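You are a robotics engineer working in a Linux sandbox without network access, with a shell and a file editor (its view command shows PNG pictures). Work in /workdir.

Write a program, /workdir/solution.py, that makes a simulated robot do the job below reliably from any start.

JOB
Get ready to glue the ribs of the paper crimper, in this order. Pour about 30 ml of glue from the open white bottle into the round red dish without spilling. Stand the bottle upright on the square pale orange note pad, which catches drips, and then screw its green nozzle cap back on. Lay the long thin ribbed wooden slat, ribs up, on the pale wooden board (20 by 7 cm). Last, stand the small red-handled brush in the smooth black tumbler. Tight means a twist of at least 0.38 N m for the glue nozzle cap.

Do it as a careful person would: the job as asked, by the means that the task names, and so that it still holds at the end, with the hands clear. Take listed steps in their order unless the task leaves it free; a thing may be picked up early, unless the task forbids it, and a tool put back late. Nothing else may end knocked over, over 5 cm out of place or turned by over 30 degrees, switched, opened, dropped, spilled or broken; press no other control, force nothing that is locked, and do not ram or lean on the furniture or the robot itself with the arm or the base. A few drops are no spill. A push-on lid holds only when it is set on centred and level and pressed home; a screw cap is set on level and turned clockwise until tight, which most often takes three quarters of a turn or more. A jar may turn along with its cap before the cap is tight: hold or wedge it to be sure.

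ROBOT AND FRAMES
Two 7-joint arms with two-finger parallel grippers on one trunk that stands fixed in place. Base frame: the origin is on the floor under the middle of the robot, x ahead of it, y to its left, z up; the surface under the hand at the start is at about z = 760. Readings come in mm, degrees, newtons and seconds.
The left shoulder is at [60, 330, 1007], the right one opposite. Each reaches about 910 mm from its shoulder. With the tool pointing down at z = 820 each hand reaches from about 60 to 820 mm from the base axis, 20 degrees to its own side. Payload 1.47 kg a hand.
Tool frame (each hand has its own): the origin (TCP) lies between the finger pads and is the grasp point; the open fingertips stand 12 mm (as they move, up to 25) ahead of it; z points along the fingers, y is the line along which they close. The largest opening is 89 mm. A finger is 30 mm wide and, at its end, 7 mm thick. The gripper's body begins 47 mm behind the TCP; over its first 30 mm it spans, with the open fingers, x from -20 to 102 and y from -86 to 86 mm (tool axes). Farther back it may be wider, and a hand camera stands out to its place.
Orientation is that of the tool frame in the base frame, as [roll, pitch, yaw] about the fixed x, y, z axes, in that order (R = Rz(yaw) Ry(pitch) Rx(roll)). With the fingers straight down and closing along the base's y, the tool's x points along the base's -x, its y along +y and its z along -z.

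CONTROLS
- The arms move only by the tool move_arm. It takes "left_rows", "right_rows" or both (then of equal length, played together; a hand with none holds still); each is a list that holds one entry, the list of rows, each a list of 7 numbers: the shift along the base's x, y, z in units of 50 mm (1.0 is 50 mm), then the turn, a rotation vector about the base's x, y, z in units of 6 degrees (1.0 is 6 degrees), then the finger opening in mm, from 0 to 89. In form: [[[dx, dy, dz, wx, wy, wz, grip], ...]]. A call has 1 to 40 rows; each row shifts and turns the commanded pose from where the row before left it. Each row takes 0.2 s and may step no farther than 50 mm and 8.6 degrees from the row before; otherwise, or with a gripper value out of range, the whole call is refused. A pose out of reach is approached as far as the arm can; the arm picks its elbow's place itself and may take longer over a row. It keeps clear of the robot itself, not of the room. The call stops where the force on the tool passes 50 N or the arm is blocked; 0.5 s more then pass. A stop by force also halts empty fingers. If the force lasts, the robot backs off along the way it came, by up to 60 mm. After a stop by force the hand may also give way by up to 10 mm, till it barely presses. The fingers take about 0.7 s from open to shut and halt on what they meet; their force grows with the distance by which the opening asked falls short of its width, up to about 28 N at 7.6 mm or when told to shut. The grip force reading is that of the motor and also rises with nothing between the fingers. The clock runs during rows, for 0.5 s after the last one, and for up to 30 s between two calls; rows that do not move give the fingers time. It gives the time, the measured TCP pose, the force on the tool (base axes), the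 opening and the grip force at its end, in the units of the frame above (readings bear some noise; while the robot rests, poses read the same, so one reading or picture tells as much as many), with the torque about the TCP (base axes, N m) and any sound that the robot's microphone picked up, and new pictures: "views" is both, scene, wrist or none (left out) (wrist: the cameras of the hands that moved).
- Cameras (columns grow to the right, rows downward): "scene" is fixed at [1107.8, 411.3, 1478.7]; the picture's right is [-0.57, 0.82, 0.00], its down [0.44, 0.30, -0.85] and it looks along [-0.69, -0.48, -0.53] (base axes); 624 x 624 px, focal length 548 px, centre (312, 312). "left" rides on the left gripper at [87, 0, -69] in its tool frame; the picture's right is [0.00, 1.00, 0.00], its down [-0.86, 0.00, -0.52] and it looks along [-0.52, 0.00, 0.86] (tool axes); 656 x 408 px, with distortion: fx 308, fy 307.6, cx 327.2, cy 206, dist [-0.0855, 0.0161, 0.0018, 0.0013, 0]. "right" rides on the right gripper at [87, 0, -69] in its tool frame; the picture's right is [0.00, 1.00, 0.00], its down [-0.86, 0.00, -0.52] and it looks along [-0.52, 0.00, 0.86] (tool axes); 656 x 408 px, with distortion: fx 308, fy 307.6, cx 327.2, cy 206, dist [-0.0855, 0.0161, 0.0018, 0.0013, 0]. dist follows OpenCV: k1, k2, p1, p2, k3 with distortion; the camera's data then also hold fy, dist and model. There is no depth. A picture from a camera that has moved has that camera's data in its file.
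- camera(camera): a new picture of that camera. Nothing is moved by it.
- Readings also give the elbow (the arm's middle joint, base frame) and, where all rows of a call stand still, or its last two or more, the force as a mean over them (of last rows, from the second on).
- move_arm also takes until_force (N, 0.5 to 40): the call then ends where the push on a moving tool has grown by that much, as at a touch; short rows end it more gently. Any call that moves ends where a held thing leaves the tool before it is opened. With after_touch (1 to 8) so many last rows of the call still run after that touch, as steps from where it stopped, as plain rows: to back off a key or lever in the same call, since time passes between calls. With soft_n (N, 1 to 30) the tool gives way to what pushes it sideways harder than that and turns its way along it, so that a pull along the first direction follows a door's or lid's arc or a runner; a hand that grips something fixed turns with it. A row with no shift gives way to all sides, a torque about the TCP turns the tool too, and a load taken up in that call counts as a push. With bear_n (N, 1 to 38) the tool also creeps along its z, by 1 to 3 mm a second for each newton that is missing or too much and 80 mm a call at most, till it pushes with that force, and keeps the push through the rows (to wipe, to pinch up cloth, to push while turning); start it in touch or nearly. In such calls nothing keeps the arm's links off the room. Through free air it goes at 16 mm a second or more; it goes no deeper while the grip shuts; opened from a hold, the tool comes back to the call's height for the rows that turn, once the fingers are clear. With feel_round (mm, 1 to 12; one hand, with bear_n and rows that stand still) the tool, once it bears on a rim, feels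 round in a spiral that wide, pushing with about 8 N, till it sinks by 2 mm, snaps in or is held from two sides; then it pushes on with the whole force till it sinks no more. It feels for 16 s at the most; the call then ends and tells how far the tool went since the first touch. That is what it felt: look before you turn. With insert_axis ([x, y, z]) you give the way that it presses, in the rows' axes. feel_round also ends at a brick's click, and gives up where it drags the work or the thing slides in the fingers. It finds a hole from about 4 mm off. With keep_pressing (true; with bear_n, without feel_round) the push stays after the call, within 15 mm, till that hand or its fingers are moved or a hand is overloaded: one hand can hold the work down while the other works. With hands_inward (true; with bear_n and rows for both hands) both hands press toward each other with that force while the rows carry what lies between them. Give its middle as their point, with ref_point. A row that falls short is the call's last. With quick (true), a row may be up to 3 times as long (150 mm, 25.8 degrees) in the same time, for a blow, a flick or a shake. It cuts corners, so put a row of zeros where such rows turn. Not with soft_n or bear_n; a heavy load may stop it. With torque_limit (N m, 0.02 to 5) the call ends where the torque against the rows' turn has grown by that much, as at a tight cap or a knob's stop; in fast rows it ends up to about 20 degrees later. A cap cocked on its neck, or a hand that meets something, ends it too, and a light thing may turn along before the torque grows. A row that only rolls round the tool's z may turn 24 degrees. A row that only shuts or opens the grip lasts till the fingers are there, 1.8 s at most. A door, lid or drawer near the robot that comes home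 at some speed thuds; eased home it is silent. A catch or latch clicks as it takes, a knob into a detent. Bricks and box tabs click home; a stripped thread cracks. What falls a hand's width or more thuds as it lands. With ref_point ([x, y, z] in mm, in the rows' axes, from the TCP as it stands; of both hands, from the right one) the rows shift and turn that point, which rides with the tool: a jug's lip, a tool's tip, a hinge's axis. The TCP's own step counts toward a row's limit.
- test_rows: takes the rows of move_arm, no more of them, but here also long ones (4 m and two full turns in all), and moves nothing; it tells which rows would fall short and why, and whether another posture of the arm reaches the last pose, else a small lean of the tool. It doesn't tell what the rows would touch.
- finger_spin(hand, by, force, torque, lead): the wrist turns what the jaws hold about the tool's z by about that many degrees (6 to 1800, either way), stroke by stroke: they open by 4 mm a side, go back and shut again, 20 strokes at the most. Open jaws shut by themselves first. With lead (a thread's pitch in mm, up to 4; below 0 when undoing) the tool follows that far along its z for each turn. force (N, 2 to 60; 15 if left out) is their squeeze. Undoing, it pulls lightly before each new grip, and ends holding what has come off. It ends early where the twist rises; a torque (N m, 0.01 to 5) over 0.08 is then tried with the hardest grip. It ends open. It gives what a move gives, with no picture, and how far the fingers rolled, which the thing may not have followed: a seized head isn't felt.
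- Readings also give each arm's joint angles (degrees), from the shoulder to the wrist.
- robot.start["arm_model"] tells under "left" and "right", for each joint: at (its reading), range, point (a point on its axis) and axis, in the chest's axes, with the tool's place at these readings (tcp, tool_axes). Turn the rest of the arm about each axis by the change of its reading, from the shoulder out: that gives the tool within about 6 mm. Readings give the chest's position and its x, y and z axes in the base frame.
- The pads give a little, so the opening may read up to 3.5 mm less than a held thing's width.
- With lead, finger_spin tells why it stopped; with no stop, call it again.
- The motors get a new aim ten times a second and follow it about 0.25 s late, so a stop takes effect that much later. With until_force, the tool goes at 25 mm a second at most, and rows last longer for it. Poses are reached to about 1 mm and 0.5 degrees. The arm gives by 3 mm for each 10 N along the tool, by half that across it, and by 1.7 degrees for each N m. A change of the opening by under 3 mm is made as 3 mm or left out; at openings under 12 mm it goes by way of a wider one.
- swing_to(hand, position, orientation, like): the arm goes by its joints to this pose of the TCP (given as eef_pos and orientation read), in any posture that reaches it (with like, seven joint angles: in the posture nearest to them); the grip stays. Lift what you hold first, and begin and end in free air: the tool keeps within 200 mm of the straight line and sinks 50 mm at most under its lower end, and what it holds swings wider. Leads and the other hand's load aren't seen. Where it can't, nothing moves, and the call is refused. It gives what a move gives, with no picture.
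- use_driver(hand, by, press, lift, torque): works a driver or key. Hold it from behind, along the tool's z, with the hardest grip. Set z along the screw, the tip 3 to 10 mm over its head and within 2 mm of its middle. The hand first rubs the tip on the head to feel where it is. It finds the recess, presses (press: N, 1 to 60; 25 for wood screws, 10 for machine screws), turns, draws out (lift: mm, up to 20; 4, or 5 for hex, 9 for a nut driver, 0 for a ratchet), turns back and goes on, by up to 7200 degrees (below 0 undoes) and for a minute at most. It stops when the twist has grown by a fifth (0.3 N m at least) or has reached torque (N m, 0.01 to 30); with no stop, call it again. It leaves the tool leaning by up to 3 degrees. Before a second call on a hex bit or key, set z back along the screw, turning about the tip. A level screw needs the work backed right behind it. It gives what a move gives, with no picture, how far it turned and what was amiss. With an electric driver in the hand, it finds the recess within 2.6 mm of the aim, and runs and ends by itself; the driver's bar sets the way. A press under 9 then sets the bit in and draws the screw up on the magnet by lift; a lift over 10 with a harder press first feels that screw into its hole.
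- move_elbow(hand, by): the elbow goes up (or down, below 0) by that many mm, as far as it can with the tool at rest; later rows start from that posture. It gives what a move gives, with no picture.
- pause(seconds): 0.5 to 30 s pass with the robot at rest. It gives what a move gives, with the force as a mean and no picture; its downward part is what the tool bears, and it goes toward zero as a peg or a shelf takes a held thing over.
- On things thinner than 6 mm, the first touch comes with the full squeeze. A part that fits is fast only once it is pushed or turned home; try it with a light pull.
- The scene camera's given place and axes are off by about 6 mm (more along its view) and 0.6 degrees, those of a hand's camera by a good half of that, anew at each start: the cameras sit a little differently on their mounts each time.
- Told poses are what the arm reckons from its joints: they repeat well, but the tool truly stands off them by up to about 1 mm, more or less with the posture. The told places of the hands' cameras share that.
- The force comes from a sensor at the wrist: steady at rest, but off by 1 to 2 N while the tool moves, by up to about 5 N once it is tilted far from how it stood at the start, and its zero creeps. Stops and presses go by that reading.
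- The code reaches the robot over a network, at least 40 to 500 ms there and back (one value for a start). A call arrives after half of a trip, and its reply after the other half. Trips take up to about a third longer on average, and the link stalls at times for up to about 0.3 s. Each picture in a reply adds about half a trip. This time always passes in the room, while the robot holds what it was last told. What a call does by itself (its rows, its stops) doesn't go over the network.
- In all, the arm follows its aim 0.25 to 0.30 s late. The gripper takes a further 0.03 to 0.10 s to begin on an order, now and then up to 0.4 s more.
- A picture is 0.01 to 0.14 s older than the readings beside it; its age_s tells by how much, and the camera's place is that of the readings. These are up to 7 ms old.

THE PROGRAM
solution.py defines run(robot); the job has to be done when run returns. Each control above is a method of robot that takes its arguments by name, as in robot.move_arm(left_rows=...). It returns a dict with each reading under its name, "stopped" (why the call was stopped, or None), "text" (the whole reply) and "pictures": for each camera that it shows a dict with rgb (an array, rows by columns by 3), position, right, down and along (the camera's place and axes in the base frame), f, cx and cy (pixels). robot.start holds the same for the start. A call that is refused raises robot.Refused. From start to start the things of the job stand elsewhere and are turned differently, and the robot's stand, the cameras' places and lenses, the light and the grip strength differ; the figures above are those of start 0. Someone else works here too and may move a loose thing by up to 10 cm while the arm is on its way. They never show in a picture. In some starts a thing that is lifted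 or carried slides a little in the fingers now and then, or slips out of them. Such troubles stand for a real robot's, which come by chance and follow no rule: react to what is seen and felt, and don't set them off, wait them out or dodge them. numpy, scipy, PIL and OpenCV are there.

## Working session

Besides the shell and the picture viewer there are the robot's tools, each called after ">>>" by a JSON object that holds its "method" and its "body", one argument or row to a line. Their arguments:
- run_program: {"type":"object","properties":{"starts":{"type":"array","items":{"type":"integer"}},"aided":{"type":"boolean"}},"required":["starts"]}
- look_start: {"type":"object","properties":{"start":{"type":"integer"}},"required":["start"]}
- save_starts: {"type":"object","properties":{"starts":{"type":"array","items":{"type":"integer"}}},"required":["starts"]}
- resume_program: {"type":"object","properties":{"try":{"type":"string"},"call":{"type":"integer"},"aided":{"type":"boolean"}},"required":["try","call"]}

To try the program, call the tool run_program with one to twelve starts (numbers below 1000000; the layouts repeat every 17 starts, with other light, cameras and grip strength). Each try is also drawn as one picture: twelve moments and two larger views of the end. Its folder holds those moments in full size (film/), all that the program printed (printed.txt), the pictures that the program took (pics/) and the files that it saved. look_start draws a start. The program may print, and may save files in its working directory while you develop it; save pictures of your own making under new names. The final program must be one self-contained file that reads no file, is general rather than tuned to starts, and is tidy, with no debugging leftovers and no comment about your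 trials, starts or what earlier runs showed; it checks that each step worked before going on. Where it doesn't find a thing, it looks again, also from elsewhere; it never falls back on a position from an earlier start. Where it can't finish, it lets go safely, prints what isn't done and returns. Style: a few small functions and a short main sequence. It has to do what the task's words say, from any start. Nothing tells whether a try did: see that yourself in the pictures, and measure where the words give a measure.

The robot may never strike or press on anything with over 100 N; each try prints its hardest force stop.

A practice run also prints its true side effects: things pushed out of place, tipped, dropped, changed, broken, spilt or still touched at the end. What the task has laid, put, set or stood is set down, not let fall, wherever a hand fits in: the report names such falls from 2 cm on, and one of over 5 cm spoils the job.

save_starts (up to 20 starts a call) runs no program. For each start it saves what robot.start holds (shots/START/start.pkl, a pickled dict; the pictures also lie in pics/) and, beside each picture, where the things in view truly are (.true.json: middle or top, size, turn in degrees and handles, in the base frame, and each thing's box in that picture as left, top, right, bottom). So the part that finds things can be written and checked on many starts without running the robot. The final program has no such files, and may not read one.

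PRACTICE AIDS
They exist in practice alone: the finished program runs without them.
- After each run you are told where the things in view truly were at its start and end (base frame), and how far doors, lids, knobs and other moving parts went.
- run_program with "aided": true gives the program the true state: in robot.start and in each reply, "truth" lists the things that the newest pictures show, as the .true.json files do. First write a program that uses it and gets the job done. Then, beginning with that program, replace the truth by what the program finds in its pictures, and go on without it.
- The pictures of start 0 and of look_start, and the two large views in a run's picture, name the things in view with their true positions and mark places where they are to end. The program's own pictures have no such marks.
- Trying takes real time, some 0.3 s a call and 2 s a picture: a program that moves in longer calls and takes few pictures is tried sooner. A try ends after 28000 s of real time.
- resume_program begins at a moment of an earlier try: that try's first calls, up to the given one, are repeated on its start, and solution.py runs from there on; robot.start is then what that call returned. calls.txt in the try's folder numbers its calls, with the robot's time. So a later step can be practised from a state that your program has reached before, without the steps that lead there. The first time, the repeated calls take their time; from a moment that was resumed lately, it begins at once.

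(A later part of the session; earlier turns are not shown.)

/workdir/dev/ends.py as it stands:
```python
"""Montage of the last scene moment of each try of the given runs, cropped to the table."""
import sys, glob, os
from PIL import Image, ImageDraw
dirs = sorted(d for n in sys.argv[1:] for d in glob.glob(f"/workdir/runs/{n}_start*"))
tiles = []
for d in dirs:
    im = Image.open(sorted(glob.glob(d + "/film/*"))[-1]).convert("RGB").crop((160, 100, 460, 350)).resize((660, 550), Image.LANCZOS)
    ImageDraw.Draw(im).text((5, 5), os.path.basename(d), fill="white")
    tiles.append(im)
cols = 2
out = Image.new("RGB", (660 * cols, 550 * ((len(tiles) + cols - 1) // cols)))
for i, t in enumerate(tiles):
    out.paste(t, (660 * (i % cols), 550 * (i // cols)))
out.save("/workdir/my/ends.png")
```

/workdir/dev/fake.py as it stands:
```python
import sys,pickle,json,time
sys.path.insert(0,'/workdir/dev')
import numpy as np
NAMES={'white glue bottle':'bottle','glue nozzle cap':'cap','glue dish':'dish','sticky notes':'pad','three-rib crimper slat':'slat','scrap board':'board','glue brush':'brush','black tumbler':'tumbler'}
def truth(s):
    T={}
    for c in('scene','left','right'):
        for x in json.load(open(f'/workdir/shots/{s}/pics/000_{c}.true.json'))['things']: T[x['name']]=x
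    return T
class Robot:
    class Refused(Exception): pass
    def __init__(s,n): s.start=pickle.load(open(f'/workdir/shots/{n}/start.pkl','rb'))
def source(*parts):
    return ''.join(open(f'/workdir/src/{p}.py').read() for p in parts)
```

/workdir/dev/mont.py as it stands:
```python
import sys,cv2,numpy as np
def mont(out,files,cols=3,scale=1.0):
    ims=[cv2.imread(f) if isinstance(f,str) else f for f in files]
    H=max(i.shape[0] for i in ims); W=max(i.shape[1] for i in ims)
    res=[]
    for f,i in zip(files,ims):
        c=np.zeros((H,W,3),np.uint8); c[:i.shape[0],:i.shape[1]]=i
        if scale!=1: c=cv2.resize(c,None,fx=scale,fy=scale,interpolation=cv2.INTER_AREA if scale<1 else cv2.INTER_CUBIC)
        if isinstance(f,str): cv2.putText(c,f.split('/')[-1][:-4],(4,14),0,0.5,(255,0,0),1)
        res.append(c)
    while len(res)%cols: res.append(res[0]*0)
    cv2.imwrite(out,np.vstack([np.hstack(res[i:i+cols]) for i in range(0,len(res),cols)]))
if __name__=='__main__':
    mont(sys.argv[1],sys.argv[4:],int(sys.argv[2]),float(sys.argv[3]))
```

View /workdir/my/ends.png

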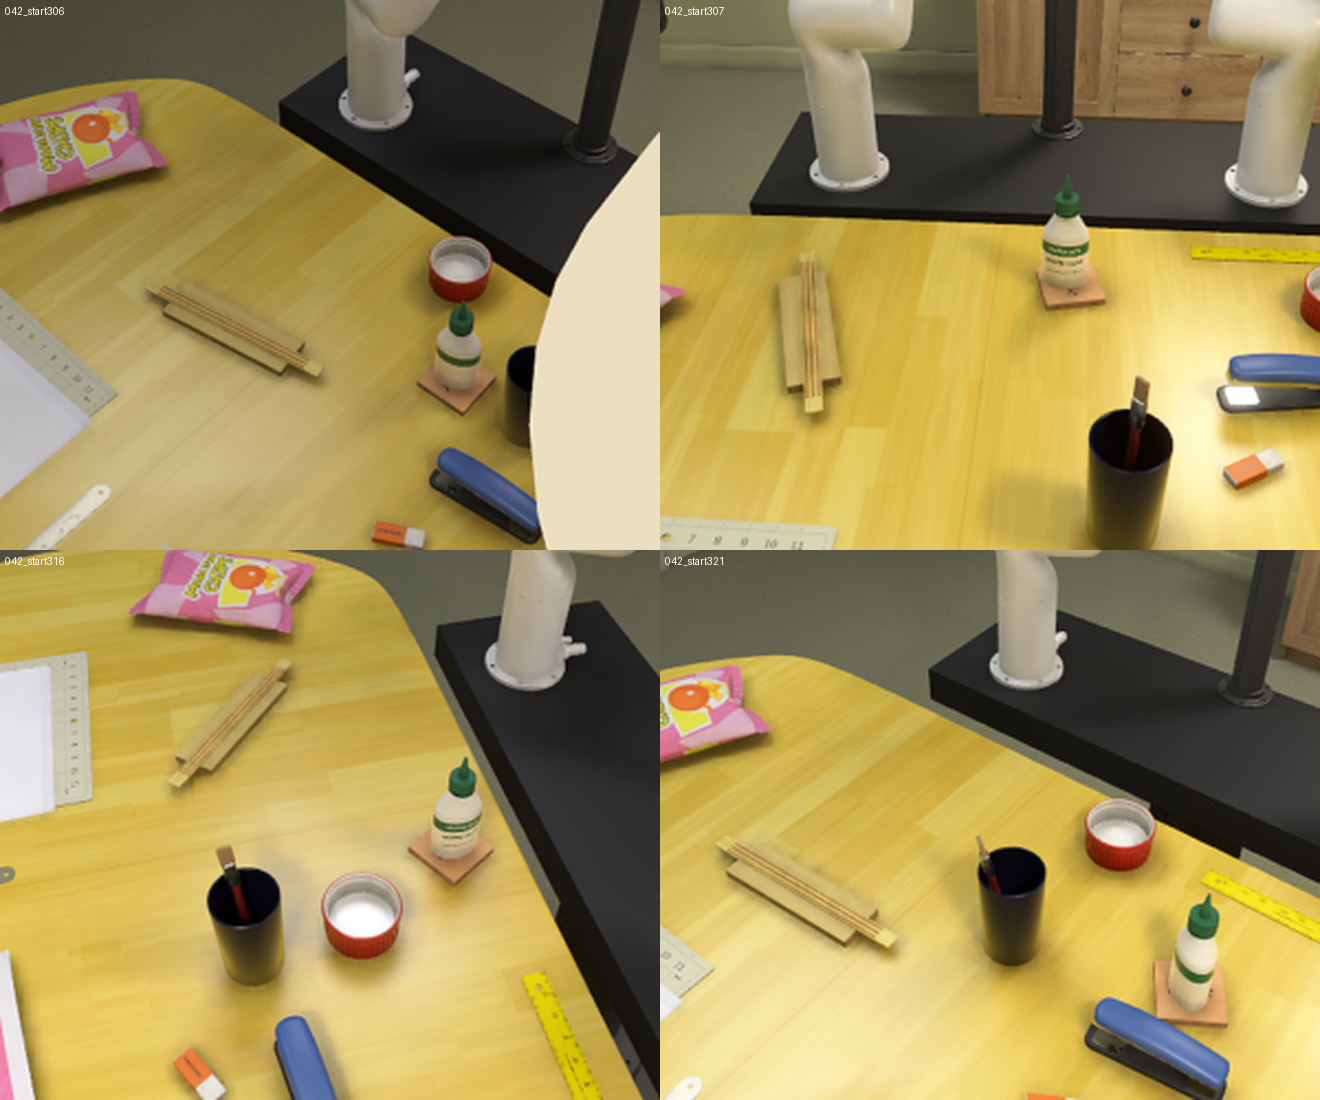

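>>> {"method": "run_program", "body": {
  "starts": [308,309,310,311],
  "aided": false
}}

```text
start 308: the program ran to its end; ended at 975 s after 509 calls; force stops 0; side effects: none; picture: runs/043_start308/film.png
truly, at the start (base frame, mm): white glue bottle middle [696.0, 71.0, 823.0], turned 165.0 degrees; glue dish middle [310.0, 55.0, 783.0], turned -45.0 degrees; sticky notes middle [356.0, -150.0, 765.0], turned -145.0 degrees; three-rib crimper slat middle [642.0, -54.0, 762.0], turned 169.0 degrees; scrap board middle [602.0, -236.0, 766.0], turned 78.0 degrees; glue brush middle [409.0, -345.0, 765.0], turned 140.0 degrees; black tumbler middle [510.0, 76.0, 823.0], turned 175.0 degrees; glue nozzle cap middle [460.0, -50.0, 783.0], turned 90.0 degrees; stapler arm middle [585.0, 272.0, 801.0], turned to -0.0 degrees (shut 0.0, open 9.0); stapler middle [585.0, 270.0, 776.0], turned 98.0 degrees
truly, at the end (base frame, mm): white glue bottle middle [355.0, -153.0, 833.0], turned 69.0 degrees; glue dish middle [310.0, 55.0, 783.0], turned -45.0 degrees; sticky notes middle [357.0, -150.0, 765.0], turned -145.0 degrees; three-rib crimper slat middle [604.0, -234.0, 774.0], turned 77.0 degrees; scrap board middle [603.0, -236.0, 766.0], turned 78.0 degrees; glue brush middle [520.0, 63.0, 847.0], turned -52.0 degrees; black tumbler middle [510.0, 76.0, 823.0], turned 175.0 degrees; glue stick cap middle [480.0, 480.0, 842.0], turned 90.0 degrees; glue stick middle [480.0, 480.0, 804.0], turned 90.0 degrees; bone folder middle [390.0, 530.0, 763.0], turned 90.0 degrees; yardstick middle [320.0, 650.0, 761.0], turned 90.0 degrees; spring clamp arm middle [432.0, 699.0, 773.0], turned to -0.0 degrees (shut 0.0, open 36.0);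 finished prop bag middle [550.0, -600.0, 783.0]; glue nozzle cap middle [355.0, -153.0, 907.0], turned -152.0 degrees; spring clamp middle [463.0, 695.0, 773.0], turned 90.0 degrees
truly, parts that move: stapler arm turns from 0 (shut) to 9 (open) degrees: -0 at the start, -0 to -0 on the way, -0 at the end; binder clip handle turns from 0 (shut) to 42 (open) degrees: -0 at the start, -0 to -0 on the way, -0 at the end; binder clip handle turns from 0 (shut) to 42 (open) degrees: -0 at the start, -0 to -0 on the way, -0 at the end; spring clamp arm turns from 0 (shut) to 36 (open) degrees: -0 at the start, -0 to -0 on the way, -0 at the end; binder clip handle turns from 0 (shut) to 42 (open) degrees: -0 at the start, -0 to -0 on the way, -0 at the end; left glasses arm turns from 0 (shut) to 72 (open) degrees: 0 at the start, 0 to 0 on the way, 0 at the end
Beginning again: the slat is not where it was.
Beginning again: the slat slipped out of the fingers.
Beginning again: the fingers did not close on the slat.
Beginning again: the fingers did not close on the slat.
Beginning again: the fingers did not close on the slat.
Done, with about 31 ml of glue in the dish.

start 309: the program ran to its end; ended at 534 s after 305 calls; force stops 0; side effects: none; picture: runs/043_start309/film.png
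truly, at the start (base frame, mm): white glue bottle middle [763.0, 146.0, 823.0], turned -82.0 degrees; glue dish middle [456.0, 304.0, 783.0], turned -159.0 degrees; sticky notes middle [455.0, 165.0, 765.0], turned -6.0 degrees; three-rib crimper slat middle [731.0, -294.0, 762.0], turned -100.0 degrees; scrap board middle [610.0, -298.0, 766.0], turned 89.0 degrees; glue brush middle [519.0, -258.0, 765.0], turned 106.0 degrees; black tumbler middle [586.0, -121.0, 823.0], turned 169.0 degrees; glue nozzle cap middle [460.0, -100.0, 783.0], turned 90.0 degrees; stapler arm middle [585.0, 222.0, 801.0], turned to -0.0 degrees (shut 0.0, open 9.0); glue stick cap middle [480.0, 430.0, 842.0], turned 90.0 degrees; stapler middle [585.0, 220.0, 776.0], turned 98.0 degrees; glue stick middle [480.0, 430.0, 804.0], turned 90.0 degrees
truly, at the end (base frame, mm): white glue bottle middle [450.0, 157.0, 833.0], turned -151.0 degrees; glue dish middle [456.0, 304.0, 783.0], turned -159.0 degrees; sticky notes middle [455.0, 165.0, 765.0], turned -6.0 degrees; three-rib crimper slat middle [609.0, -318.0, 774.0], turned -91.0 degrees; scrap board middle [610.0, -298.0, 766.0], turned 89.0 degrees; glue brush middle [585.0, -137.0, 847.0], turned -89.0 degrees; black tumbler middle [586.0, -121.0, 823.0], turned 169.0 degrees; glue stick cap middle [480.0, 430.0, 842.0], turned 90.0 degrees; glue stick middle [480.0, 430.0, 804.0], turned 90.0 degrees; bone folder middle [390.0, 480.0, 763.0], turned 90.0 degrees; yardstick middle [320.0, 600.0, 761.0], turned 90.0 degrees; spring clamp arm middle [432.0, 649.0, 773.0], turned to -0.0 degrees (shut 0.0, open 36.0); spring clamp middle [463.0, 645.0, 773.0], turned 90.0 degrees; finished prop bag middle [550.0, -650.0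, 783.0]; glue nozzle cap middle [450.0, 157.0, 907.0], turned 178.0 degrees
truly, parts that move: stapler arm turns from 0 (shut) to 9 (open) degrees: -0 at the start, -0 to -0 on the way, -0 at the end; binder clip handle turns from 0 (shut) to 42 (open) degrees: -0 at the start, -0 to -0 on the way, -0 at the end; binder clip handle turns from 0 (shut) to 42 (open) degrees: -0 at the start, -0 to -0 on the way, -0 at the end; spring clamp arm turns from 0 (shut) to 36 (open) degrees: -0 at the start, -0 to -0 on the way, -0 at the end; left glasses arm turns from 0 (shut) to 72 (open) degrees: 0 at the start, 0 to 0 on the way, 0 at the end; binder clip handle turns from 0 (shut) to 42 (open) degrees: -0 at the start, -0 to -0 on the way, -0 at the end
Done, with about 31 ml of glue in the dish.

start 310: the program ran to its end; ended at 497 s after 311 calls; force stops 0; side effects: none; picture: runs/043_start310/film.png
truly, at the start (base frame, mm): white glue bottle middle [524.0, 4.0, 823.0], turned -23.0 degrees; glue dish middle [346.0, 260.0, 783.0], turned -112.0 degrees; sticky notes middle [348.0, 133.0, 765.0], turned -125.0 degrees; three-rib crimper slat middle [641.0, -245.0, 762.0], turned -90.0 degrees; scrap board middle [508.0, -302.0, 766.0], turned 61.0 degrees; glue brush middle [323.0, -260.0, 765.0], turned 93.0 degrees; black tumbler middle [731.0, 127.0, 823.0], turned -14.0 degrees; glue nozzle cap middle [410.0, -50.0, 783.0], turned 90.0 degrees; stapler arm middle [535.0, 272.0, 801.0], turned to -0.0 degrees (shut 0.0, open 9.0)
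truly, at the end (base frame, mm): white glue bottle middle [344.0, 127.0, 833.0], turned -111.0 degrees; glue dish middle [346.0, 260.0, 783.0], turned -112.0 degrees; sticky notes middle [348.0, 133.0, 765.0], turned -125.0 degrees; three-rib crimper slat middle [508.0, -300.0, 774.0], turned 62.0 degrees; scrap board middle [508.0, -302.0, 766.0], turned 61.0 degrees; glue brush middle [719.0, 115.0, 846.0], turned -118.0 degrees; black tumbler middle [731.0, 127.0, 823.0], turned -14.0 degrees; glue stick cap middle [430.0, 480.0, 842.0], turned 90.0 degrees; glue stick middle [430.0, 480.0, 804.0], turned 90.0 degrees; bone folder middle [340.0, 530.0, 763.0], turned 90.0 degrees; finished prop bag middle [500.0, -600.0, 783.0]; yardstick middle [270.0, 650.0, 761.0], turned 90.0 degrees; spring clamp arm middle [382.0, 699.0, 773.0], turned to -0.0 degrees (shut 0.0, open 36.0); spring clamp middle [413.0, 695.0, 773.0], turned 90.0 degrees; glue nozzle cap middle [344.0, 127.0, 907.0], turned -172.0 degrees; stapler arm middle [535.0, 272.0, 801.0], turned to -0.0 degrees (shut 0.0, open 9.0)
truly, parts that move: stapler arm turns from 0 (shut) to 9 (open) degrees: -0 at the start, -0 to -0 on the way, -0 at the end; binder clip handle turns from 0 (shut) to 42 (open) degrees: -0 at the start, -0 to -0 on the way, -0 at the end; binder clip handle turns from 0 (shut) to 42 (open) degrees: -0 at the start, -0 to -0 on the way, -0 at the end; spring clamp arm turns from 0 (shut) to 36 (open) degrees: -0 at the start, -0 to -0 on the way, -0 at the end; binder clip handle turns from 0 (shut) to 42 (open) degrees: -0 at the start, -0 to -0 on the way, -0 at the end; left glasses arm turns from 0 (shut) to 72 (open) degrees: 0 at the start, 0 to 0 on the way, 0 at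 the end
Done, with about 32 ml of glue in the dish.

start 311: the program ran to its end; ended at 960 s after 442 calls; force stops 0; side effects: none; picture: runs/043_start311/film.png
truly, at the start (base frame, mm): white glue bottle middle [371.0, 104.0, 823.0], turned 94.0 degrees; glue dish middle [414.0, 291.0, 783.0], turned 158.0 degrees; sticky notes middle [458.0, 39.0, 765.0], turned 85.0 degrees; three-rib crimper slat middle [701.0, 38.0, 762.0], turned 90.0 degrees; scrap board middle [527.0, -140.0, 766.0], turned 85.0 degrees; glue brush middle [336.0, -236.0, 765.0], turned 68.0 degrees; black tumbler middle [634.0, -48.0, 823.0], turned -78.0 degrees; glue nozzle cap middle [410.0, -50.0, 783.0], turned 90.0 degrees; stapler arm middle [535.0, 272.0, 801.0], turned to -0.0 degrees (shut 0.0, open 9.0)
truly, at the end (base frame, mm): white glue bottle middle [459.0, 39.0, 833.0], turned 97.0 degrees; glue dish middle [414.0, 291.0, 783.0], turned 158.0 degrees; sticky notes middle [459.0, 39.0, 765.0], turned 85.0 degrees; three-rib crimper slat middle [531.0, -143.0, 774.0], turned 85.0 degrees; scrap board middle [527.0, -140.0, 766.0], turned 85.0 degrees; glue brush middle [614.0, -67.0, 854.0], turned -147.0 degrees; black tumbler middle [634.0, -48.0, 823.0], turned -78.0 degrees; glue stick cap middle [430.0, 480.0, 842.0], turned 90.0 degrees; glue stick middle [430.0, 480.0, 804.0], turned 90.0 degrees; bone folder middle [340.0, 530.0, 763.0], turned 90.0 degrees; finished prop bag middle [500.0, -600.0, 783.0]; yardstick middle [270.0, 650.0, 761.0], turned 90.0 degrees; spring clamp arm middle [382.0, 699.0, 773.0], turned to -0.0 degrees (shut 0.0, open 36.0); spring clamp middle [413.0, 695.0, 773.0], turned 90.0 degrees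; stapler arm middle [535.0, 272.0, 801.0], turned to -0.0 degrees (shut 0.0, open 9.0); stapler middle [535.0, 270.0, 776.0], turned 98.0 degrees
truly, parts that move: stapler arm turns from 0 (shut) to 9 (open) degrees: -0 at the start, -0 to -0 on the way, -0 at the end; binder clip handle turns from 0 (shut) to 42 (open) degrees: -0 at the start, -0 to -0 on the way, -0 at the end; binder clip handle turns from 0 (shut) to 42 (open) degrees: -0 at the start, -0 to -0 on the way, -0 at the end; spring clamp arm turns from 0 (shut) to 36 (open) degrees: -0 at the start, -0 to -0 on the way, -0 at the end; binder clip handle turns from 0 (shut) to 42 (open) degrees: -0 at the start, -0 to -0 on the way, -0 at the end; left glasses arm turns from 0 (shut) to 72 (open) degrees: 0 at the start, 0 to 0 on the way, 0 at the end
Beginning again: the slat slipped out of the fingers.
Beginning again: the upturned slat is not where it was.
Beginning again: the upturned slat is not where it was.
Beginning again: the upturned slat was not found.
Done, with about 32 ml of glue in the dish.
```

```bash
cd /workdir && python dev/ends.py 043; cat dev/r.py; ls runs/043_start311/pics | wc -l; awk '{printf "%s ", $0; if (NR%6==0) print ""}' runs/043_start311/calls.txt | sed -n 36,76p
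```

```text
import sys,glob,pickle,time; sys.path.insert(0,'/workdir/dev')
from fake import source
from mont import mont
import cam
exec(source('a_geometry','b_planner','c_vision','d_bot','e_routes','f_steps'))
np.set_printoptions(precision=2,suppress=True,linewidth=170)
def load(run):
    d=glob.glob(f'/workdir/runs/{run}*')[0]; L=pickle.load(open(d+'/log.pkl','rb')); F=sorted(glob.glob(d+'/pics/*.png'))
    F=[f for f in F if not f.split('/')[-1].startswith('000_')]
    assert len(F)==len(L),(len(F),len(L))
    for e,f in zip(L,F): e['file']=f; e['tool']=Pose(*e['tool'])
    return L
def view(e): return View(cam.load(e['file'][:-4]),e['position'],e['tool'],e['width'])
def lab(e):
    im=cv2.imread(e['file']); cv2.putText(im,f"{e['n']} {e['tag'][-45:]} {e['hand']}",(4,18),0,0.6,(255,0,0),2); return im
def draw(v,items,size=None,text='',crop=True):
    im=v.rgb[:,:,::-1].clip(0,255).astype(np.uint8); im[np.isnan(v.veil)]//=2; im[np.isnan(v.veil),0]+=60; H,W=im.shape[:2]; P=[]
    for model,pose in items:
        eye=pose[1].T@(v.position-pose[0]); s=((eye-model.point)*model.front).sum(1)>0; b=((eye-model.point)*model.back).sum(1)>0
        P.append(v.project(pose[0]+model.point[s!=b]@pose[1].T))
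    px=np.vstack(P); ok=(px[:,0]>0)&(px[:,0]<W)&(px[:,1]>0)&(px[:,1]<H); size=size or 300
    if not ok.any(): return np.zeros((size,size,3),np.uint8)
    lo,hi=px[ok].min(0),px[ok].max(0); c=(lo+hi)/2; half=(hi-lo).max()/2+14; k=size/2/half
    out=cv2.warpAffine(im,np.array([[k,0,size/2-k*c[0]],[0,k,size/2-k*c[1]]]),(size,size),flags=cv2.INTER_CUBIC)
    for pts,col in zip(P,[(255,0,255),(0,0,255),(255,255,0)]):
        for p in pts: cv2.circle(out,tuple(((p-c)*k*16+size*8).astype(int)),22,col,-1,cv2.LINE_AA,4)
    cv2.putText(out,text,(3,14),0,0.45,(255,255,255),3);cv2.putText(out,text,(3,14),0,0.45,(0,0,0),1); return out
if __name__=='__main__':
    L=load(sys.argv[1]); pat=sys.argv[2].split(',')
    sel=[e for e in L if any((p.isdigit() and e['n']==int(p)) or (not p.isdigit() and p in e['tag']) for p in pat)]
    mont('/workdir/my/m.png',[lab(e) for e in sel],int(sys.argv[3]),float(sys.argv[4]))
306
211 397.8 s camera 212 399.8 s swing_to 213 400.2 s camera 214 403.0 s swing_to 215 403.3 s camera 216 405.3 s swing_to 
217 405.7 s camera 218 410.4 s swing_to 219 412.4 s swing_to 220 444.8 s swing_to 221 445.2 s camera 222 448.2 s move_arm 
223 448.5 s camera 224 450.3 s move_arm 225 450.7 s camera 226 452.2 s move_arm 227 452.6 s camera 228 454.9 s move_arm 
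229 456.0 s move_arm 230 459.5 s move_arm 231 461.1 s move_arm 232 461.5 s camera 233 464.1 s move_arm 234 465.2 s move_arm 
235 466.4 s move_arm 236 467.4 s move_arm 237 468.7 s move_arm 238 470.6 s move_arm 239 471.6 s move_arm 240 472.7 s move_arm 
241 476.1 s swing_to 242 476.4 s camera 243 479.4 s swing_to 244 479.7 s camera 245 481.8 s swing_to 246 482.2 s camera 
247 484.3 s swing_to 248 484.7 s camera 249 486.7 s swing_to 250 487.1 s camera 251 489.0 s swing_to 252 489.4 s camera 
253 491.4 s swing_to 254 491.9 s camera 255 493.9 s swing_to 256 494.4 s camera 257 496.6 s swing_to 258 498.6 s swing_to 
259 531.9 s swing_to 260 532.3 s camera 261 534.8 s move_arm 262 535.2 s camera 263 536.7 s move_arm 264 537.8 s move_arm 
265 538.9 s move_arm 266 540.9 s move_arm 267 542.7 s move_arm 268 544.3 s move_arm 269 545.4 s move_arm 270 549.0 s swing_to 
271 549.4 s camera 272 552.1 s swing_to 273 552.5 s camera 274 554.4 s swing_to 275 554.8 s camera 276 556.8 s swing_to 
277 557.2 s camera 278 559.3 s swing_to 279 559.7 s camera 280 561.7 s swing_to 281 562.1 s camera 282 564.3 s swing_to 
283 564.7 s camera 284 566.9 s swing_to 285 567.3 s camera 286 569.5 s swing_to 287 571.5 s swing_to 288 604.7 s swing_to 
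289 605.1 s camera 290 607.7 s move_arm 291 608.1 s camera 292 609.5 s move_arm 293 610.6 s move_arm 294 611.6 s move_arm 
295 613.8 s move_arm 296 615.5 s move_arm 297 616.9 s move_arm 298 617.9 s move_arm 299 621.6 s swing_to 300 622.0 s camera 
301 625.4 s swing_to 302 625.7 s camera 303 627.6 s swing_to 304 628.0 s camera 305 630.8 s swing_to 306 631.3 s camera 
307 633.8 s swing_to 308 634.2 s camera 309 636.0 s swing_to 310 636.4 s camera 311 638.4 s swing_to 312 638.7 s camera 
313 640.7 s swing_to 314 641.1 s camera 315 643.3 s swing_to 316 645.3 s swing_to 317 676.4 s move_arm 318 677.6 s move_arm 
319 678.7 s move_arm 320 680.0 s move_arm 321 681.2 s move_arm 322 682.5 s move_arm 323 685.0 s swing_to 324 685.4 s camera 
325 688.1 s swing_to 326 688.5 s camera 327 690.3 s swing_to 328 690.7 s camera 329 692.9 s swing_to 330 693.3 s camera 
331 695.5 s swing_to 332 695.9 s camera 333 697.8 s swing_to 334 698.2 s camera 335 699.9 s swing_to 336 700.3 s camera 
337 702.5 s swing_to 338 702.9 s camera 339 705.1 s swing_to 340 706.9 s swing_to 341 740.3 s swing_to 342 740.7 s camera 
343 743.9 s move_arm 344 744.2 s camera 345 746.6 s move_arm 346 747.0 s camera 347 749.2 s move_arm 348 749.6 s camera 
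349 751.1 s move_arm 350 753.2 s move_arm 351 756.4 s move_arm 352 757.9 s move_arm 353 758.3 s camera 354 760.9 s move_arm 
355 766.2 s move_arm 356 771.2 s swing_to 357 773.4 s move_arm 358 774.9 s move_arm 359 776.5 s move_arm 360 777.6 s move_arm 
361 783.3 s move_arm 362 784.9 s move_arm 363 786.4 s move_arm 364 787.9 s move_arm 365 790.0 s move_arm 366 791.0 s move_arm 
367 792.5 s move_arm 368 797.5 s swing_to 369 799.2 s move_arm 370 807.4 s move_arm 371 808.6 s move_arm 372 811.3 s move_arm 
373 812.6 s move_arm 374 814.2 s move_arm 375 815.9 s move_arm 376 817.5 s move_arm 377 821.4 s swing_to 378 823.5 s swing_to 
379 824.0 s camera 380 826.8 s swing_to 381 827.2 s camera 382 829.0 s swing_to 383 829.4 s camera 384 831.4 s swing_to 
385 831.7 s camera 386 834.6 s swing_to 387 835.0 s camera 388 837.2 s swing_to 389 837.6 s camera 390 840.0 s swing_to 
391 840.4 s camera 392 842.6 s swing_to 393 843.0 s camera 394 845.0 s swing_to 395 846.8 s swing_to 396 880.0 s swing_to 
397 880.3 s camera 398 883.4 s move_arm 399 883.8 s camera 400 885.4 s move_arm 401 885.8 s camera 402 887.4 s move_arm 
403 887.8 s camera 404 889.2 s move_arm 405 890.3 s move_arm 406 893.4 s move_arm 407 894.9 s move_arm 408 895.2 s camera 
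409 898.5 s move_arm 410 901.9 s move_arm 411 905.4 s swing_to 412 905.7 s camera 413 906.3 s camera 414 907.7 s move_arm 
415 914.0 s move_arm 416 917.6 s move_arm 417 918.0 s camera 418 919.4 s move_arm 419 920.6 s move_arm 420 922.3 s move_arm 
421 925.2 s swing_to 422 926.7 s move_arm 423 928.4 s move_arm 424 931.9 s swing_to 425 933.9 s swing_to 426 934.3 s camera 
427 937.6 s swing_to 428 938.0 s camera 429 940.2 s swing_to 430 940.6 s camera 431 943.0 s swing_to 432 943.4 s camera 
433 948.0 s swing_to 434 948.4 s camera 435 950.3 s swing_to 436 950.7 s camera 437 953.0 s swing_to 438 953.3 s camera 
439 955.4 s swing_to 440 955.8 s camera 441 958.0 s swing_to 442 960.0 s swing_to 
```

View /workdir/my/ends.png

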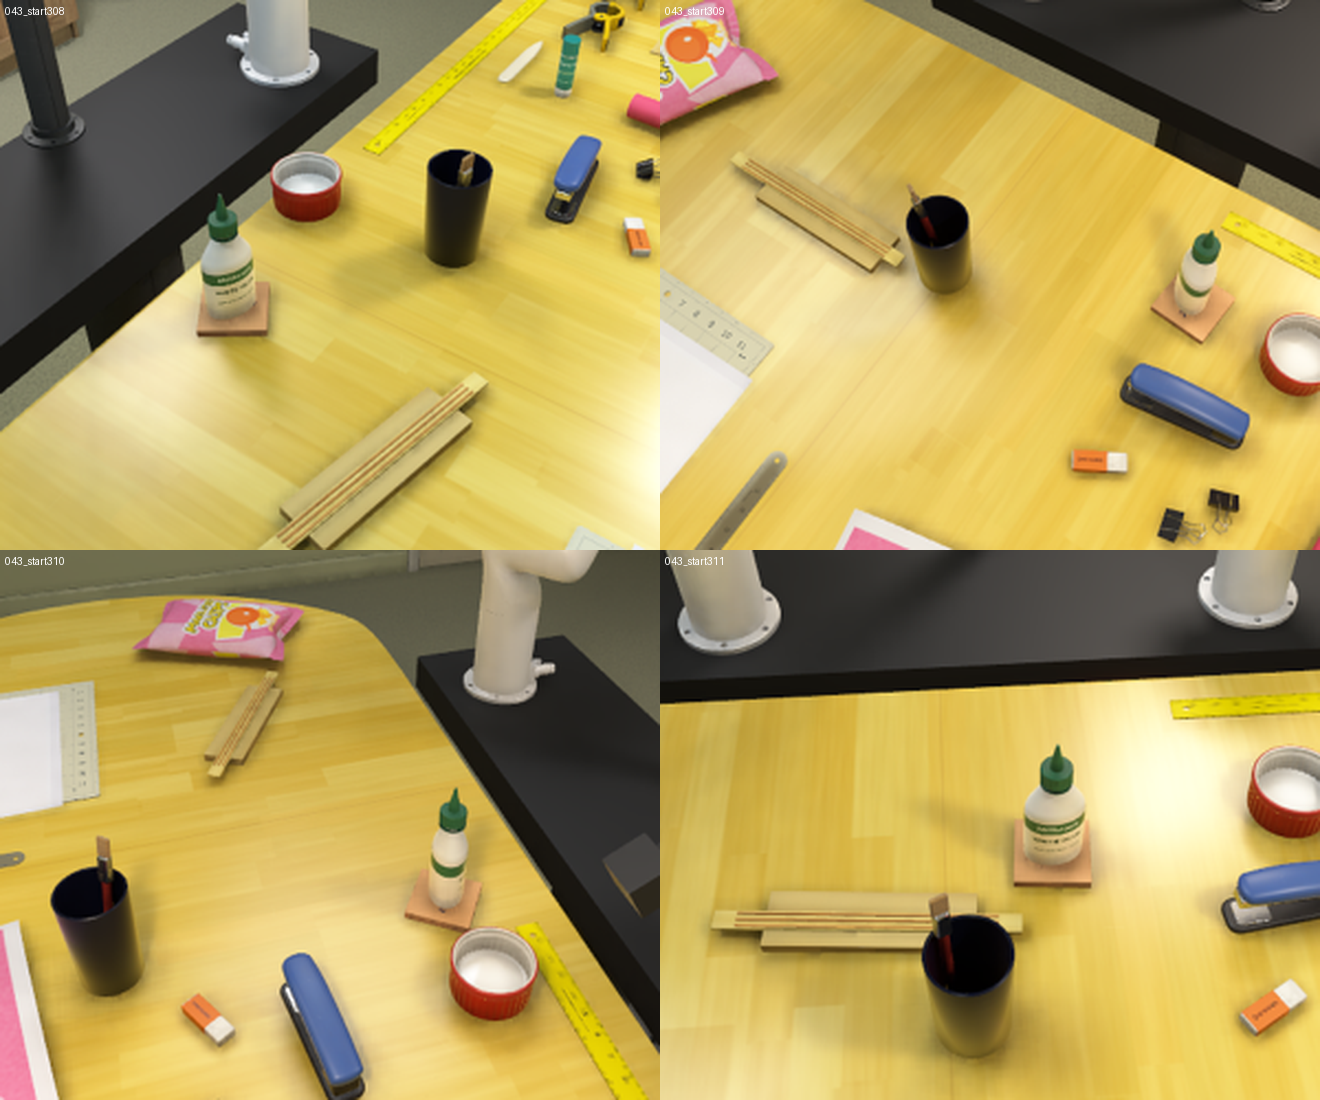

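View /workdir/runs/043_start311/film.png

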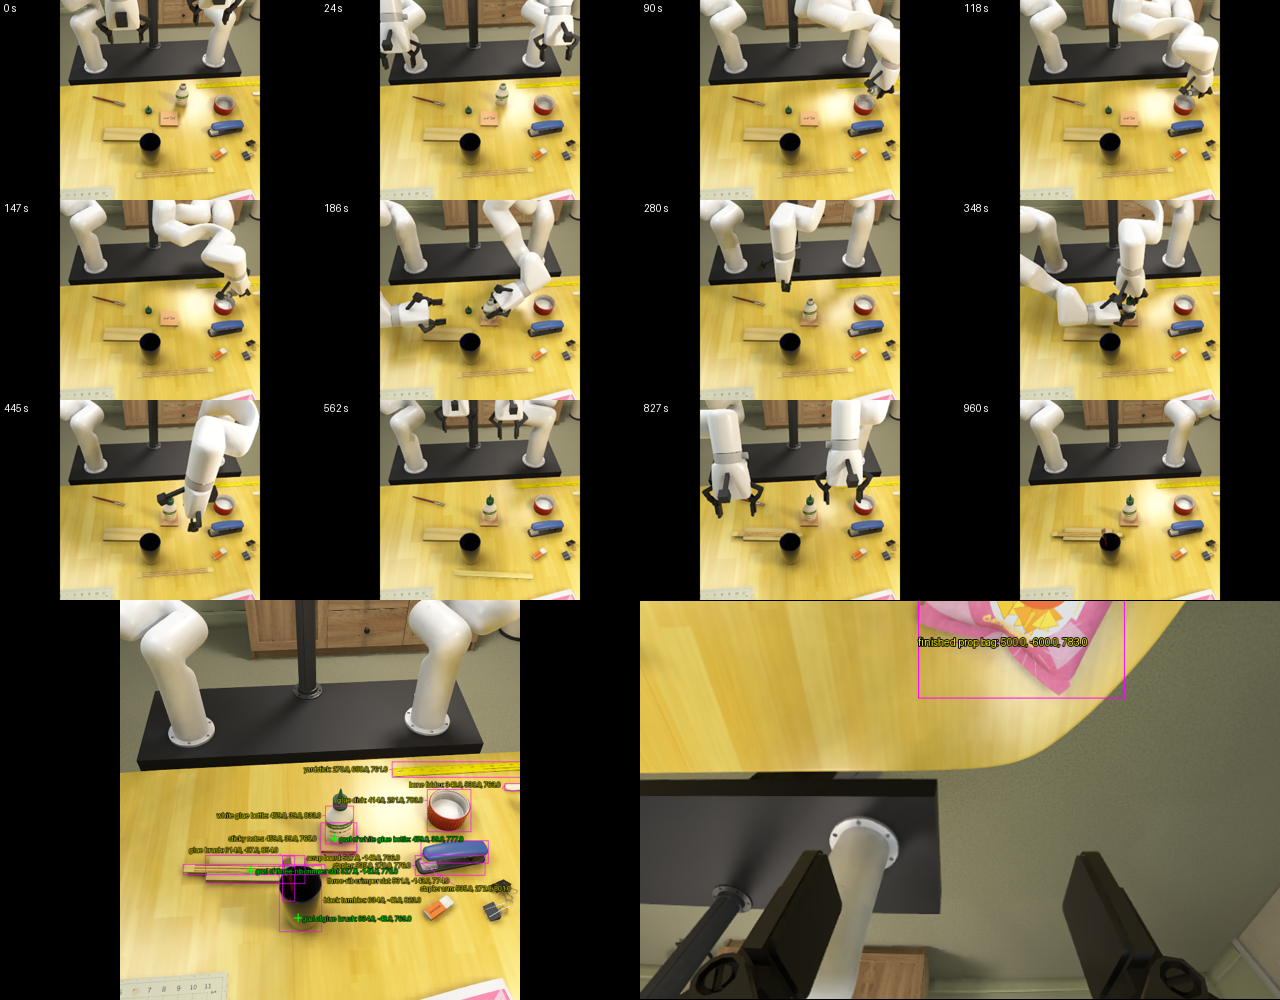

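```bash
cd /workdir && ls runs/043_start308/pics | head -8; grep -n camera runs/043_start308/calls.txt | awk -F: '{print NR": "$2}' | tail -95 | awk '{printf "%s%s@%s  ", $1,$2,$3; if (NR%8==0) print ""}'; echo; awk '{printf "%s ", $0; if (NR%6==0) print ""}' runs/043_start308/calls.txt | sed -n 36,76p; cat dev/mont.py dev/cam.py | head -60
```

```text
000_left.json
000_left.png
000_right.json
000_right.png
000_scene.json
000_scene.png
002_left.json
002_left.png
78:219@368.3  79:221@370.5  80:223@372.6  81:225@374.6  82:229@412.0  83:231@414.4  84:233@416.2  85:235@417.9  
86:240@424.8  87:250@439.7  88:252@442.4  89:254@444.3  90:256@446.3  91:258@449.2  92:260@451.4  93:262@454.2  
94:264@456.3  95:268@493.5  96:270@495.8  97:272@498.3  98:274@499.9  99:279@507.1  100:291@524.6  101:293@527.2  
102:295@529.9  103:297@531.8  104:299@534.0  105:301@536.0  106:303@538.1  107:305@540.2  108:309@576.9  109:311@579.2  
110:313@581.0  111:315@582.7  112:329@602.6  113:331@605.2  114:333@607.0  115:335@609.3  116:337@612.1  117:339@614.3  
118:341@617.4  119:343@619.7  120:347@656.3  121:349@658.6  122:351@660.4  123:353@661.9  124:367@681.9  125:369@685.2  
126:371@687.4  127:373@690.2  128:375@692.5  129:377@694.8  130:379@697.1  131:381@700.0  132:385@736.7  133:387@739.7  
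134:389@741.4  135:391@743.1  136:405@764.0  137:407@767.2  138:409@770.2  139:411@773.1  140:413@774.9  141:415@777.9  
142:417@780.1  143:419@782.7  144:423@819.2  145:425@821.5  146:427@823.3  147:429@825.1  148:434@831.9  149:445@854.8  
150:447@858.3  151:449@860.5  152:451@862.5  153:453@864.6  154:455@867.1  155:457@869.2  156:459@871.6  157:463@905.1  
158:465@907.5  159:467@909.1  160:469@910.8  161:474@917.5  162:478@927.5  163:479@928.0  164:483@939.2  165:492@954.7  
166:494@958.1  167:496@960.2  168:498@963.0  169:500@965.1  170:502@967.1  171:504@969.2  172:506@971.3  
211 357.4 s camera 212 360.5 s swing_to 213 360.8 s camera 214 363.3 s swing_to 215 363.5 s camera 216 366.1 s swing_to 
217 366.3 s camera 218 368.1 s swing_to 219 368.3 s camera 220 370.3 s swing_to 221 370.5 s camera 222 372.3 s swing_to 
223 372.6 s camera 224 374.4 s swing_to 225 374.6 s camera 226 376.7 s swing_to 227 378.7 s swing_to 228 411.7 s swing_to 
229 412.0 s camera 230 414.1 s move_arm 231 414.4 s camera 232 415.9 s move_arm 233 416.2 s camera 234 417.6 s move_arm 
235 417.9 s camera 236 419.2 s move_arm 237 420.2 s move_arm 238 423.4 s move_arm 239 424.5 s move_arm 240 424.8 s camera 
241 426.1 s move_arm 242 427.1 s move_arm 243 428.1 s move_arm 244 429.2 s move_arm 245 430.9 s move_arm 246 432.8 s move_arm 
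247 434.2 s move_arm 248 437.2 s swing_to 249 439.5 s swing_to 250 439.7 s camera 251 442.2 s swing_to 252 442.4 s camera 
253 444.1 s swing_to 254 444.3 s camera 255 446.1 s swing_to 256 446.3 s camera 257 448.9 s swing_to 258 449.2 s camera 
259 451.1 s swing_to 260 451.4 s camera 261 454.0 s swing_to 262 454.2 s camera 263 456.0 s swing_to 264 456.3 s camera 
265 458.2 s swing_to 266 460.1 s swing_to 267 493.2 s swing_to 268 493.5 s camera 269 495.5 s move_arm 270 495.8 s camera 
271 498.0 s move_arm 272 498.3 s camera 273 499.5 s move_arm 274 499.9 s camera 275 501.1 s move_arm 276 502.1 s move_arm 
277 505.3 s move_arm 278 506.9 s move_arm 279 507.1 s camera 280 508.6 s move_arm 281 510.8 s move_arm 282 511.8 s move_arm 
283 512.9 s move_arm 284 513.9 s move_arm 285 515.1 s move_arm 286 516.7 s move_arm 287 518.3 s move_arm 288 519.9 s move_arm 
289 522.1 s swing_to 290 524.4 s swing_to 291 524.6 s camera 292 527.0 s swing_to 293 527.2 s camera 294 529.7 s swing_to 
295 529.9 s camera 296 531.6 s swing_to 297 531.8 s camera 298 533.7 s swing_to 299 534.0 s camera 300 535.8 s swing_to 
301 536.0 s camera 302 537.9 s swing_to 303 538.1 s camera 304 539.9 s swing_to 305 540.2 s camera 306 542.1 s swing_to 
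307 544.0 s swing_to 308 576.6 s swing_to 309 576.9 s camera 310 579.0 s move_arm 311 579.2 s camera 312 580.7 s move_arm 
313 581.0 s camera 314 582.4 s move_arm 315 582.7 s camera 316 584.0 s move_arm 317 584.9 s move_arm 318 586.9 s move_arm 
319 588.3 s move_arm 320 589.3 s move_arm 321 590.3 s move_arm 322 591.3 s move_arm 323 592.5 s move_arm 324 594.2 s move_arm 
325 596.0 s move_arm 326 597.6 s move_arm 327 600.2 s swing_to 328 602.4 s swing_to 329 602.6 s camera 330 605.0 s swing_to 
331 605.2 s camera 332 606.8 s swing_to 333 607.0 s camera 334 609.0 s swing_to 335 609.3 s camera 336 611.9 s swing_to 
337 612.1 s camera 338 614.1 s swing_to 339 614.3 s camera 340 617.1 s swing_to 341 617.4 s camera 342 619.4 s swing_to 
343 619.7 s camera 344 621.5 s swing_to 345 623.5 s swing_to 346 656.0 s swing_to 347 656.3 s camera 348 658.4 s move_arm 
349 658.6 s camera 350 660.2 s move_arm 351 660.4 s camera 352 661.6 s move_arm 353 661.9 s camera 354 663.2 s move_arm 
355 664.2 s move_arm 356 666.1 s move_arm 357 667.6 s move_arm 358 668.5 s move_arm 359 669.5 s move_arm 360 670.5 s move_arm 
361 671.8 s move_arm 362 673.4 s move_arm 363 675.1 s move_arm 364 676.7 s move_arm 365 679.5 s swing_to 366 681.7 s swing_to 
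367 681.9 s camera 368 685.0 s swing_to 369 685.2 s camera 370 687.1 s swing_to 371 687.4 s camera 372 690.0 s swing_to 
373 690.2 s camera 374 692.2 s swing_to 375 692.5 s camera 376 694.4 s swing_to 377 694.8 s camera 378 696.8 s swing_to 
379 697.1 s camera 380 699.7 s swing_to 381 700.0 s camera 382 702.0 s swing_to 383 703.7 s swing_to 384 736.5 s swing_to 
385 736.7 s camera 386 739.5 s move_arm 387 739.7 s camera 388 741.1 s move_arm 389 741.4 s camera 390 742.9 s move_arm 
391 743.1 s camera 392 744.3 s move_arm 393 745.3 s move_arm 394 747.3 s move_arm 395 748.8 s move_arm 396 749.8 s move_arm 
397 750.8 s move_arm 398 751.8 s move_arm 399 753.0 s move_arm 400 754.6 s move_arm 401 756.2 s move_arm 402 757.9 s move_arm 
403 760.6 s swing_to 404 763.7 s swing_to 405 764.0 s camera 406 767.0 s swing_to 407 767.2 s camera 408 770.0 s swing_to 
409 770.2 s camera 410 772.9 s swing_to 411 773.1 s camera 412 774.7 s swing_to 413 774.9 s camera 414 777.6 s swing_to 
415 777.9 s camera 416 779.9 s swing_to 417 780.1 s camera 418 782.5 s swing_to 419 782.7 s camera 420 784.9 s swing_to 
421 786.6 s swing_to 422 818.9 s swing_to 423 819.2 s camera 424 821.2 s move_arm 425 821.5 s camera 426 823.0 s move_arm 
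427 823.3 s camera 428 824.8 s move_arm 429 825.1 s camera 430 826.4 s move_arm 431 827.4 s move_arm 432 830.4 s move_arm 
433 831.6 s move_arm 434 831.9 s camera 435 833.3 s move_arm 436 838.8 s move_arm 437 839.8 s move_arm 438 842.5 s move_arm 
439 843.7 s move_arm 440 845.1 s move_arm 441 846.8 s move_arm 442 848.6 s move_arm 443 851.6 s swing_to 444 854.4 s swing_to 
445 854.8 s camera 446 858.0 s swing_to 447 858.3 s camera 448 860.3 s swing_to 449 860.5 s camera 450 862.3 s swing_to 
451 862.5 s camera 452 864.4 s swing_to 453 864.6 s camera 454 866.8 s swing_to 455 867.1 s camera 456 868.9 s swing_to 
import sys,cv2,numpy as np
def mont(out,files,cols=3,scale=1.0):
    ims=[cv2.imread(f) if isinstance(f,str) else f for f in files]
    H=max(i.shape[0] for i in ims); W=max(i.shape[1] for i in ims)
    res=[]
    for f,i in zip(files,ims):
        c=np.zeros((H,W,3),np.uint8); c[:i.shape[0],:i.shape[1]]=i
        if scale!=1: c=cv2.resize(c,None,fx=scale,fy=scale,interpolation=cv2.INTER_AREA if scale<1 else cv2.INTER_CUBIC)
        if isinstance(f,str): cv2.putText(c,f.split('/')[-1][:-4],(4,14),0,0.5,(255,0,0),1)
        res.append(c)
    while len(res)%cols: res.append(res[0]*0)
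    cv2.imwrite(out,np.vstack([np.hstack(res[i:i+cols]) for i in range(0,len(res),cols)]))
if __name__=='__main__':
    mont(sys.argv[1],sys.argv[4:],int(sys.argv[2]),float(sys.argv[3]))
import json,cv2,numpy as np
def load(path):
    p=json.load(open(path+'.json'))
    for k in('position','right','down','along','dist'):
        if k in p: p[k]=np.array(p[k],float)
    p['rgb']=cv2.imread(path+'.png')[:,:,::-1].copy()
    return p
def project(p,X):
    d=np.asarray(X,float)-p['position']
    z=d@p['along']; x=d@p['right']/z; y=d@p['down']/z
    if 'dist' in p:
        k1,k2,p1,p2,_=p['dist']; r2=x*x+y*y; k=1+k1*r2+k2*r2*r2
        x,y=x*k+2*p1*x*y+p2*(r2+2*x*x), y*k+p1*(r2+2*y*y)+2*p2*x*y
    return np.stack([p['f']*x+p['cx'],p.get('fy',p['f'])*y+p['cy']],-1)
def plane(p,o,u,v,su,sv,res,grid=10):
    a=np.arange(su[0],su[1],res); b=np.arange(sv[0],sv[1],res)
    X=np.asarray(o,float)+a[None,:,None]*np.asarray(u,float)+b[:,None,None]*np.asarray(v,float)
    uv=project(p,X).astype(np.float32)
    im=cv2.remap(p['rgb'],uv[...,0],uv[...,1],cv2.INTER_CUBIC)[:,:,::-1].copy()
    if grid:
        ov=im.copy()
        for t in np.arange(np.ceil(su[0]/grid)*grid,su[1],grid):
            i=int(round((t-su[0])/res)); cv2.line(ov,(i,0),(i,len(b)),(255,0,0),1); cv2.putText(im,str(int(t)),(i+1,10),0,0.35,(0,0,255),1)
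        for t in np.arange(np.ceil(sv[0]/grid)*grid,sv[1],grid):
            i=int(round((t-sv[0])/res)); cv2.line(ov,(0,i),(len(a),i),(255,0,0),1); cv2.putText(im,str(int(-t)),(0,i-1),0,0.35,(0,0,255),1)
        im=cv2.addWeighted(im,0.75,ov,0.25,0)
    return im
```

```bash
cd /workdir && P=runs/043_start308/pics; python dev/mont.py my/m.png 4 0.6 $(for n in 229 235 240 268 274 279 309 315 347 353 385 391 423 425 429 434; do ls $P/${n}_*.png; done)
```

```text
ls: cannot access 'runs/043_start308/pics/229_*.png': No such file or directory
ls: cannot access 'runs/043_start308/pics/235_*.png': No such file or directory
ls: cannot access 'runs/043_start308/pics/240_*.png': No such file or directory
ls: cannot access 'runs/043_start308/pics/268_*.png': No such file or directory
ls: cannot access 'runs/043_start308/pics/279_*.png': No such file or directory
ls: cannot access 'runs/043_start308/pics/315_*.png': No such file or directory
ls: cannot access 'runs/043_start308/pics/347_*.png': No such file or directory
ls: cannot access 'runs/043_start308/pics/353_*.png': No such file or directory
ls: cannot access 'runs/043_start308/pics/385_*.png': No such file or directory
ls: cannot access 'runs/043_start308/pics/391_*.png': No such file or directory
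ls: cannot access 'runs/043_start308/pics/425_*.png': No such file or directory
ls: cannot access 'runs/043_start308/pics/429_*.png': No such file or directory
```

View /workdir/my/m.png

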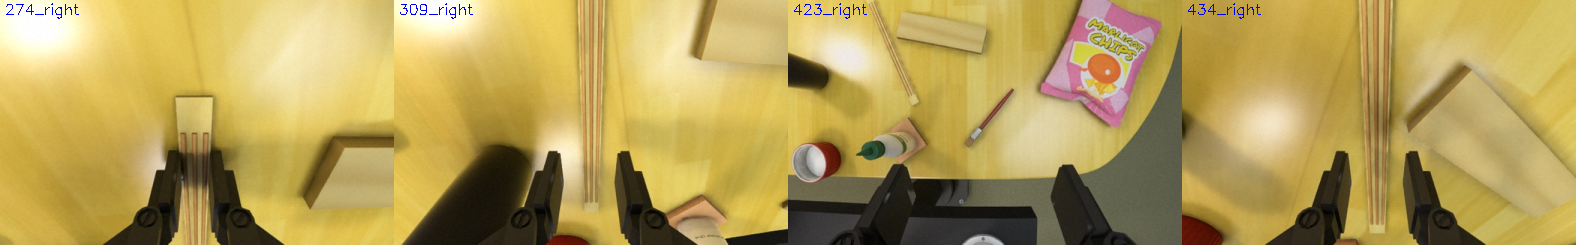

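```bash
cd /workdir && cat > dev/pc.py <<'E'
"""pc.py RUNDIR cols scale call,call,...: montage of the pictures of these camera calls."""
import sys,glob,cv2
sys.path.insert(0,'/workdir/dev')
from mont import mont
def files(run):
    d=glob.glob(f'/workdir/runs/{run}')[0]
    calls=[int(l.split()[0]) for l in open(d+'/calls.txt') if l.split()[-1]=='camera']
    F=[f for f in sorted(glob.glob(d+'/pics/*.png')) if not f.split('/')[-1].startswith('000_')]
    assert len(F)==len(calls),(len(F),len(calls))
    return dict(zip(calls,F))
if __name__=='__main__':
    F=files(sys.argv[1]); ims=[]
    for n in map(int,sys.argv[4].split(',')):
        im=cv2.imread(F[n]); cv2.putText(im,f"{n} {F[n].split('_')[-1][:-4]}",(4,22),0,0.8,(255,0,0),2); ims.append(im)
    mont('/workdir/my/m.png',ims,int(sys.argv[2]),float(sys.argv[3]))
E
python dev/pc.py 043_start308 4 0.6 229,235,240,268,274,279,309,315,347,353,385,391,423,425,429,434
```

```text
(no output)
```

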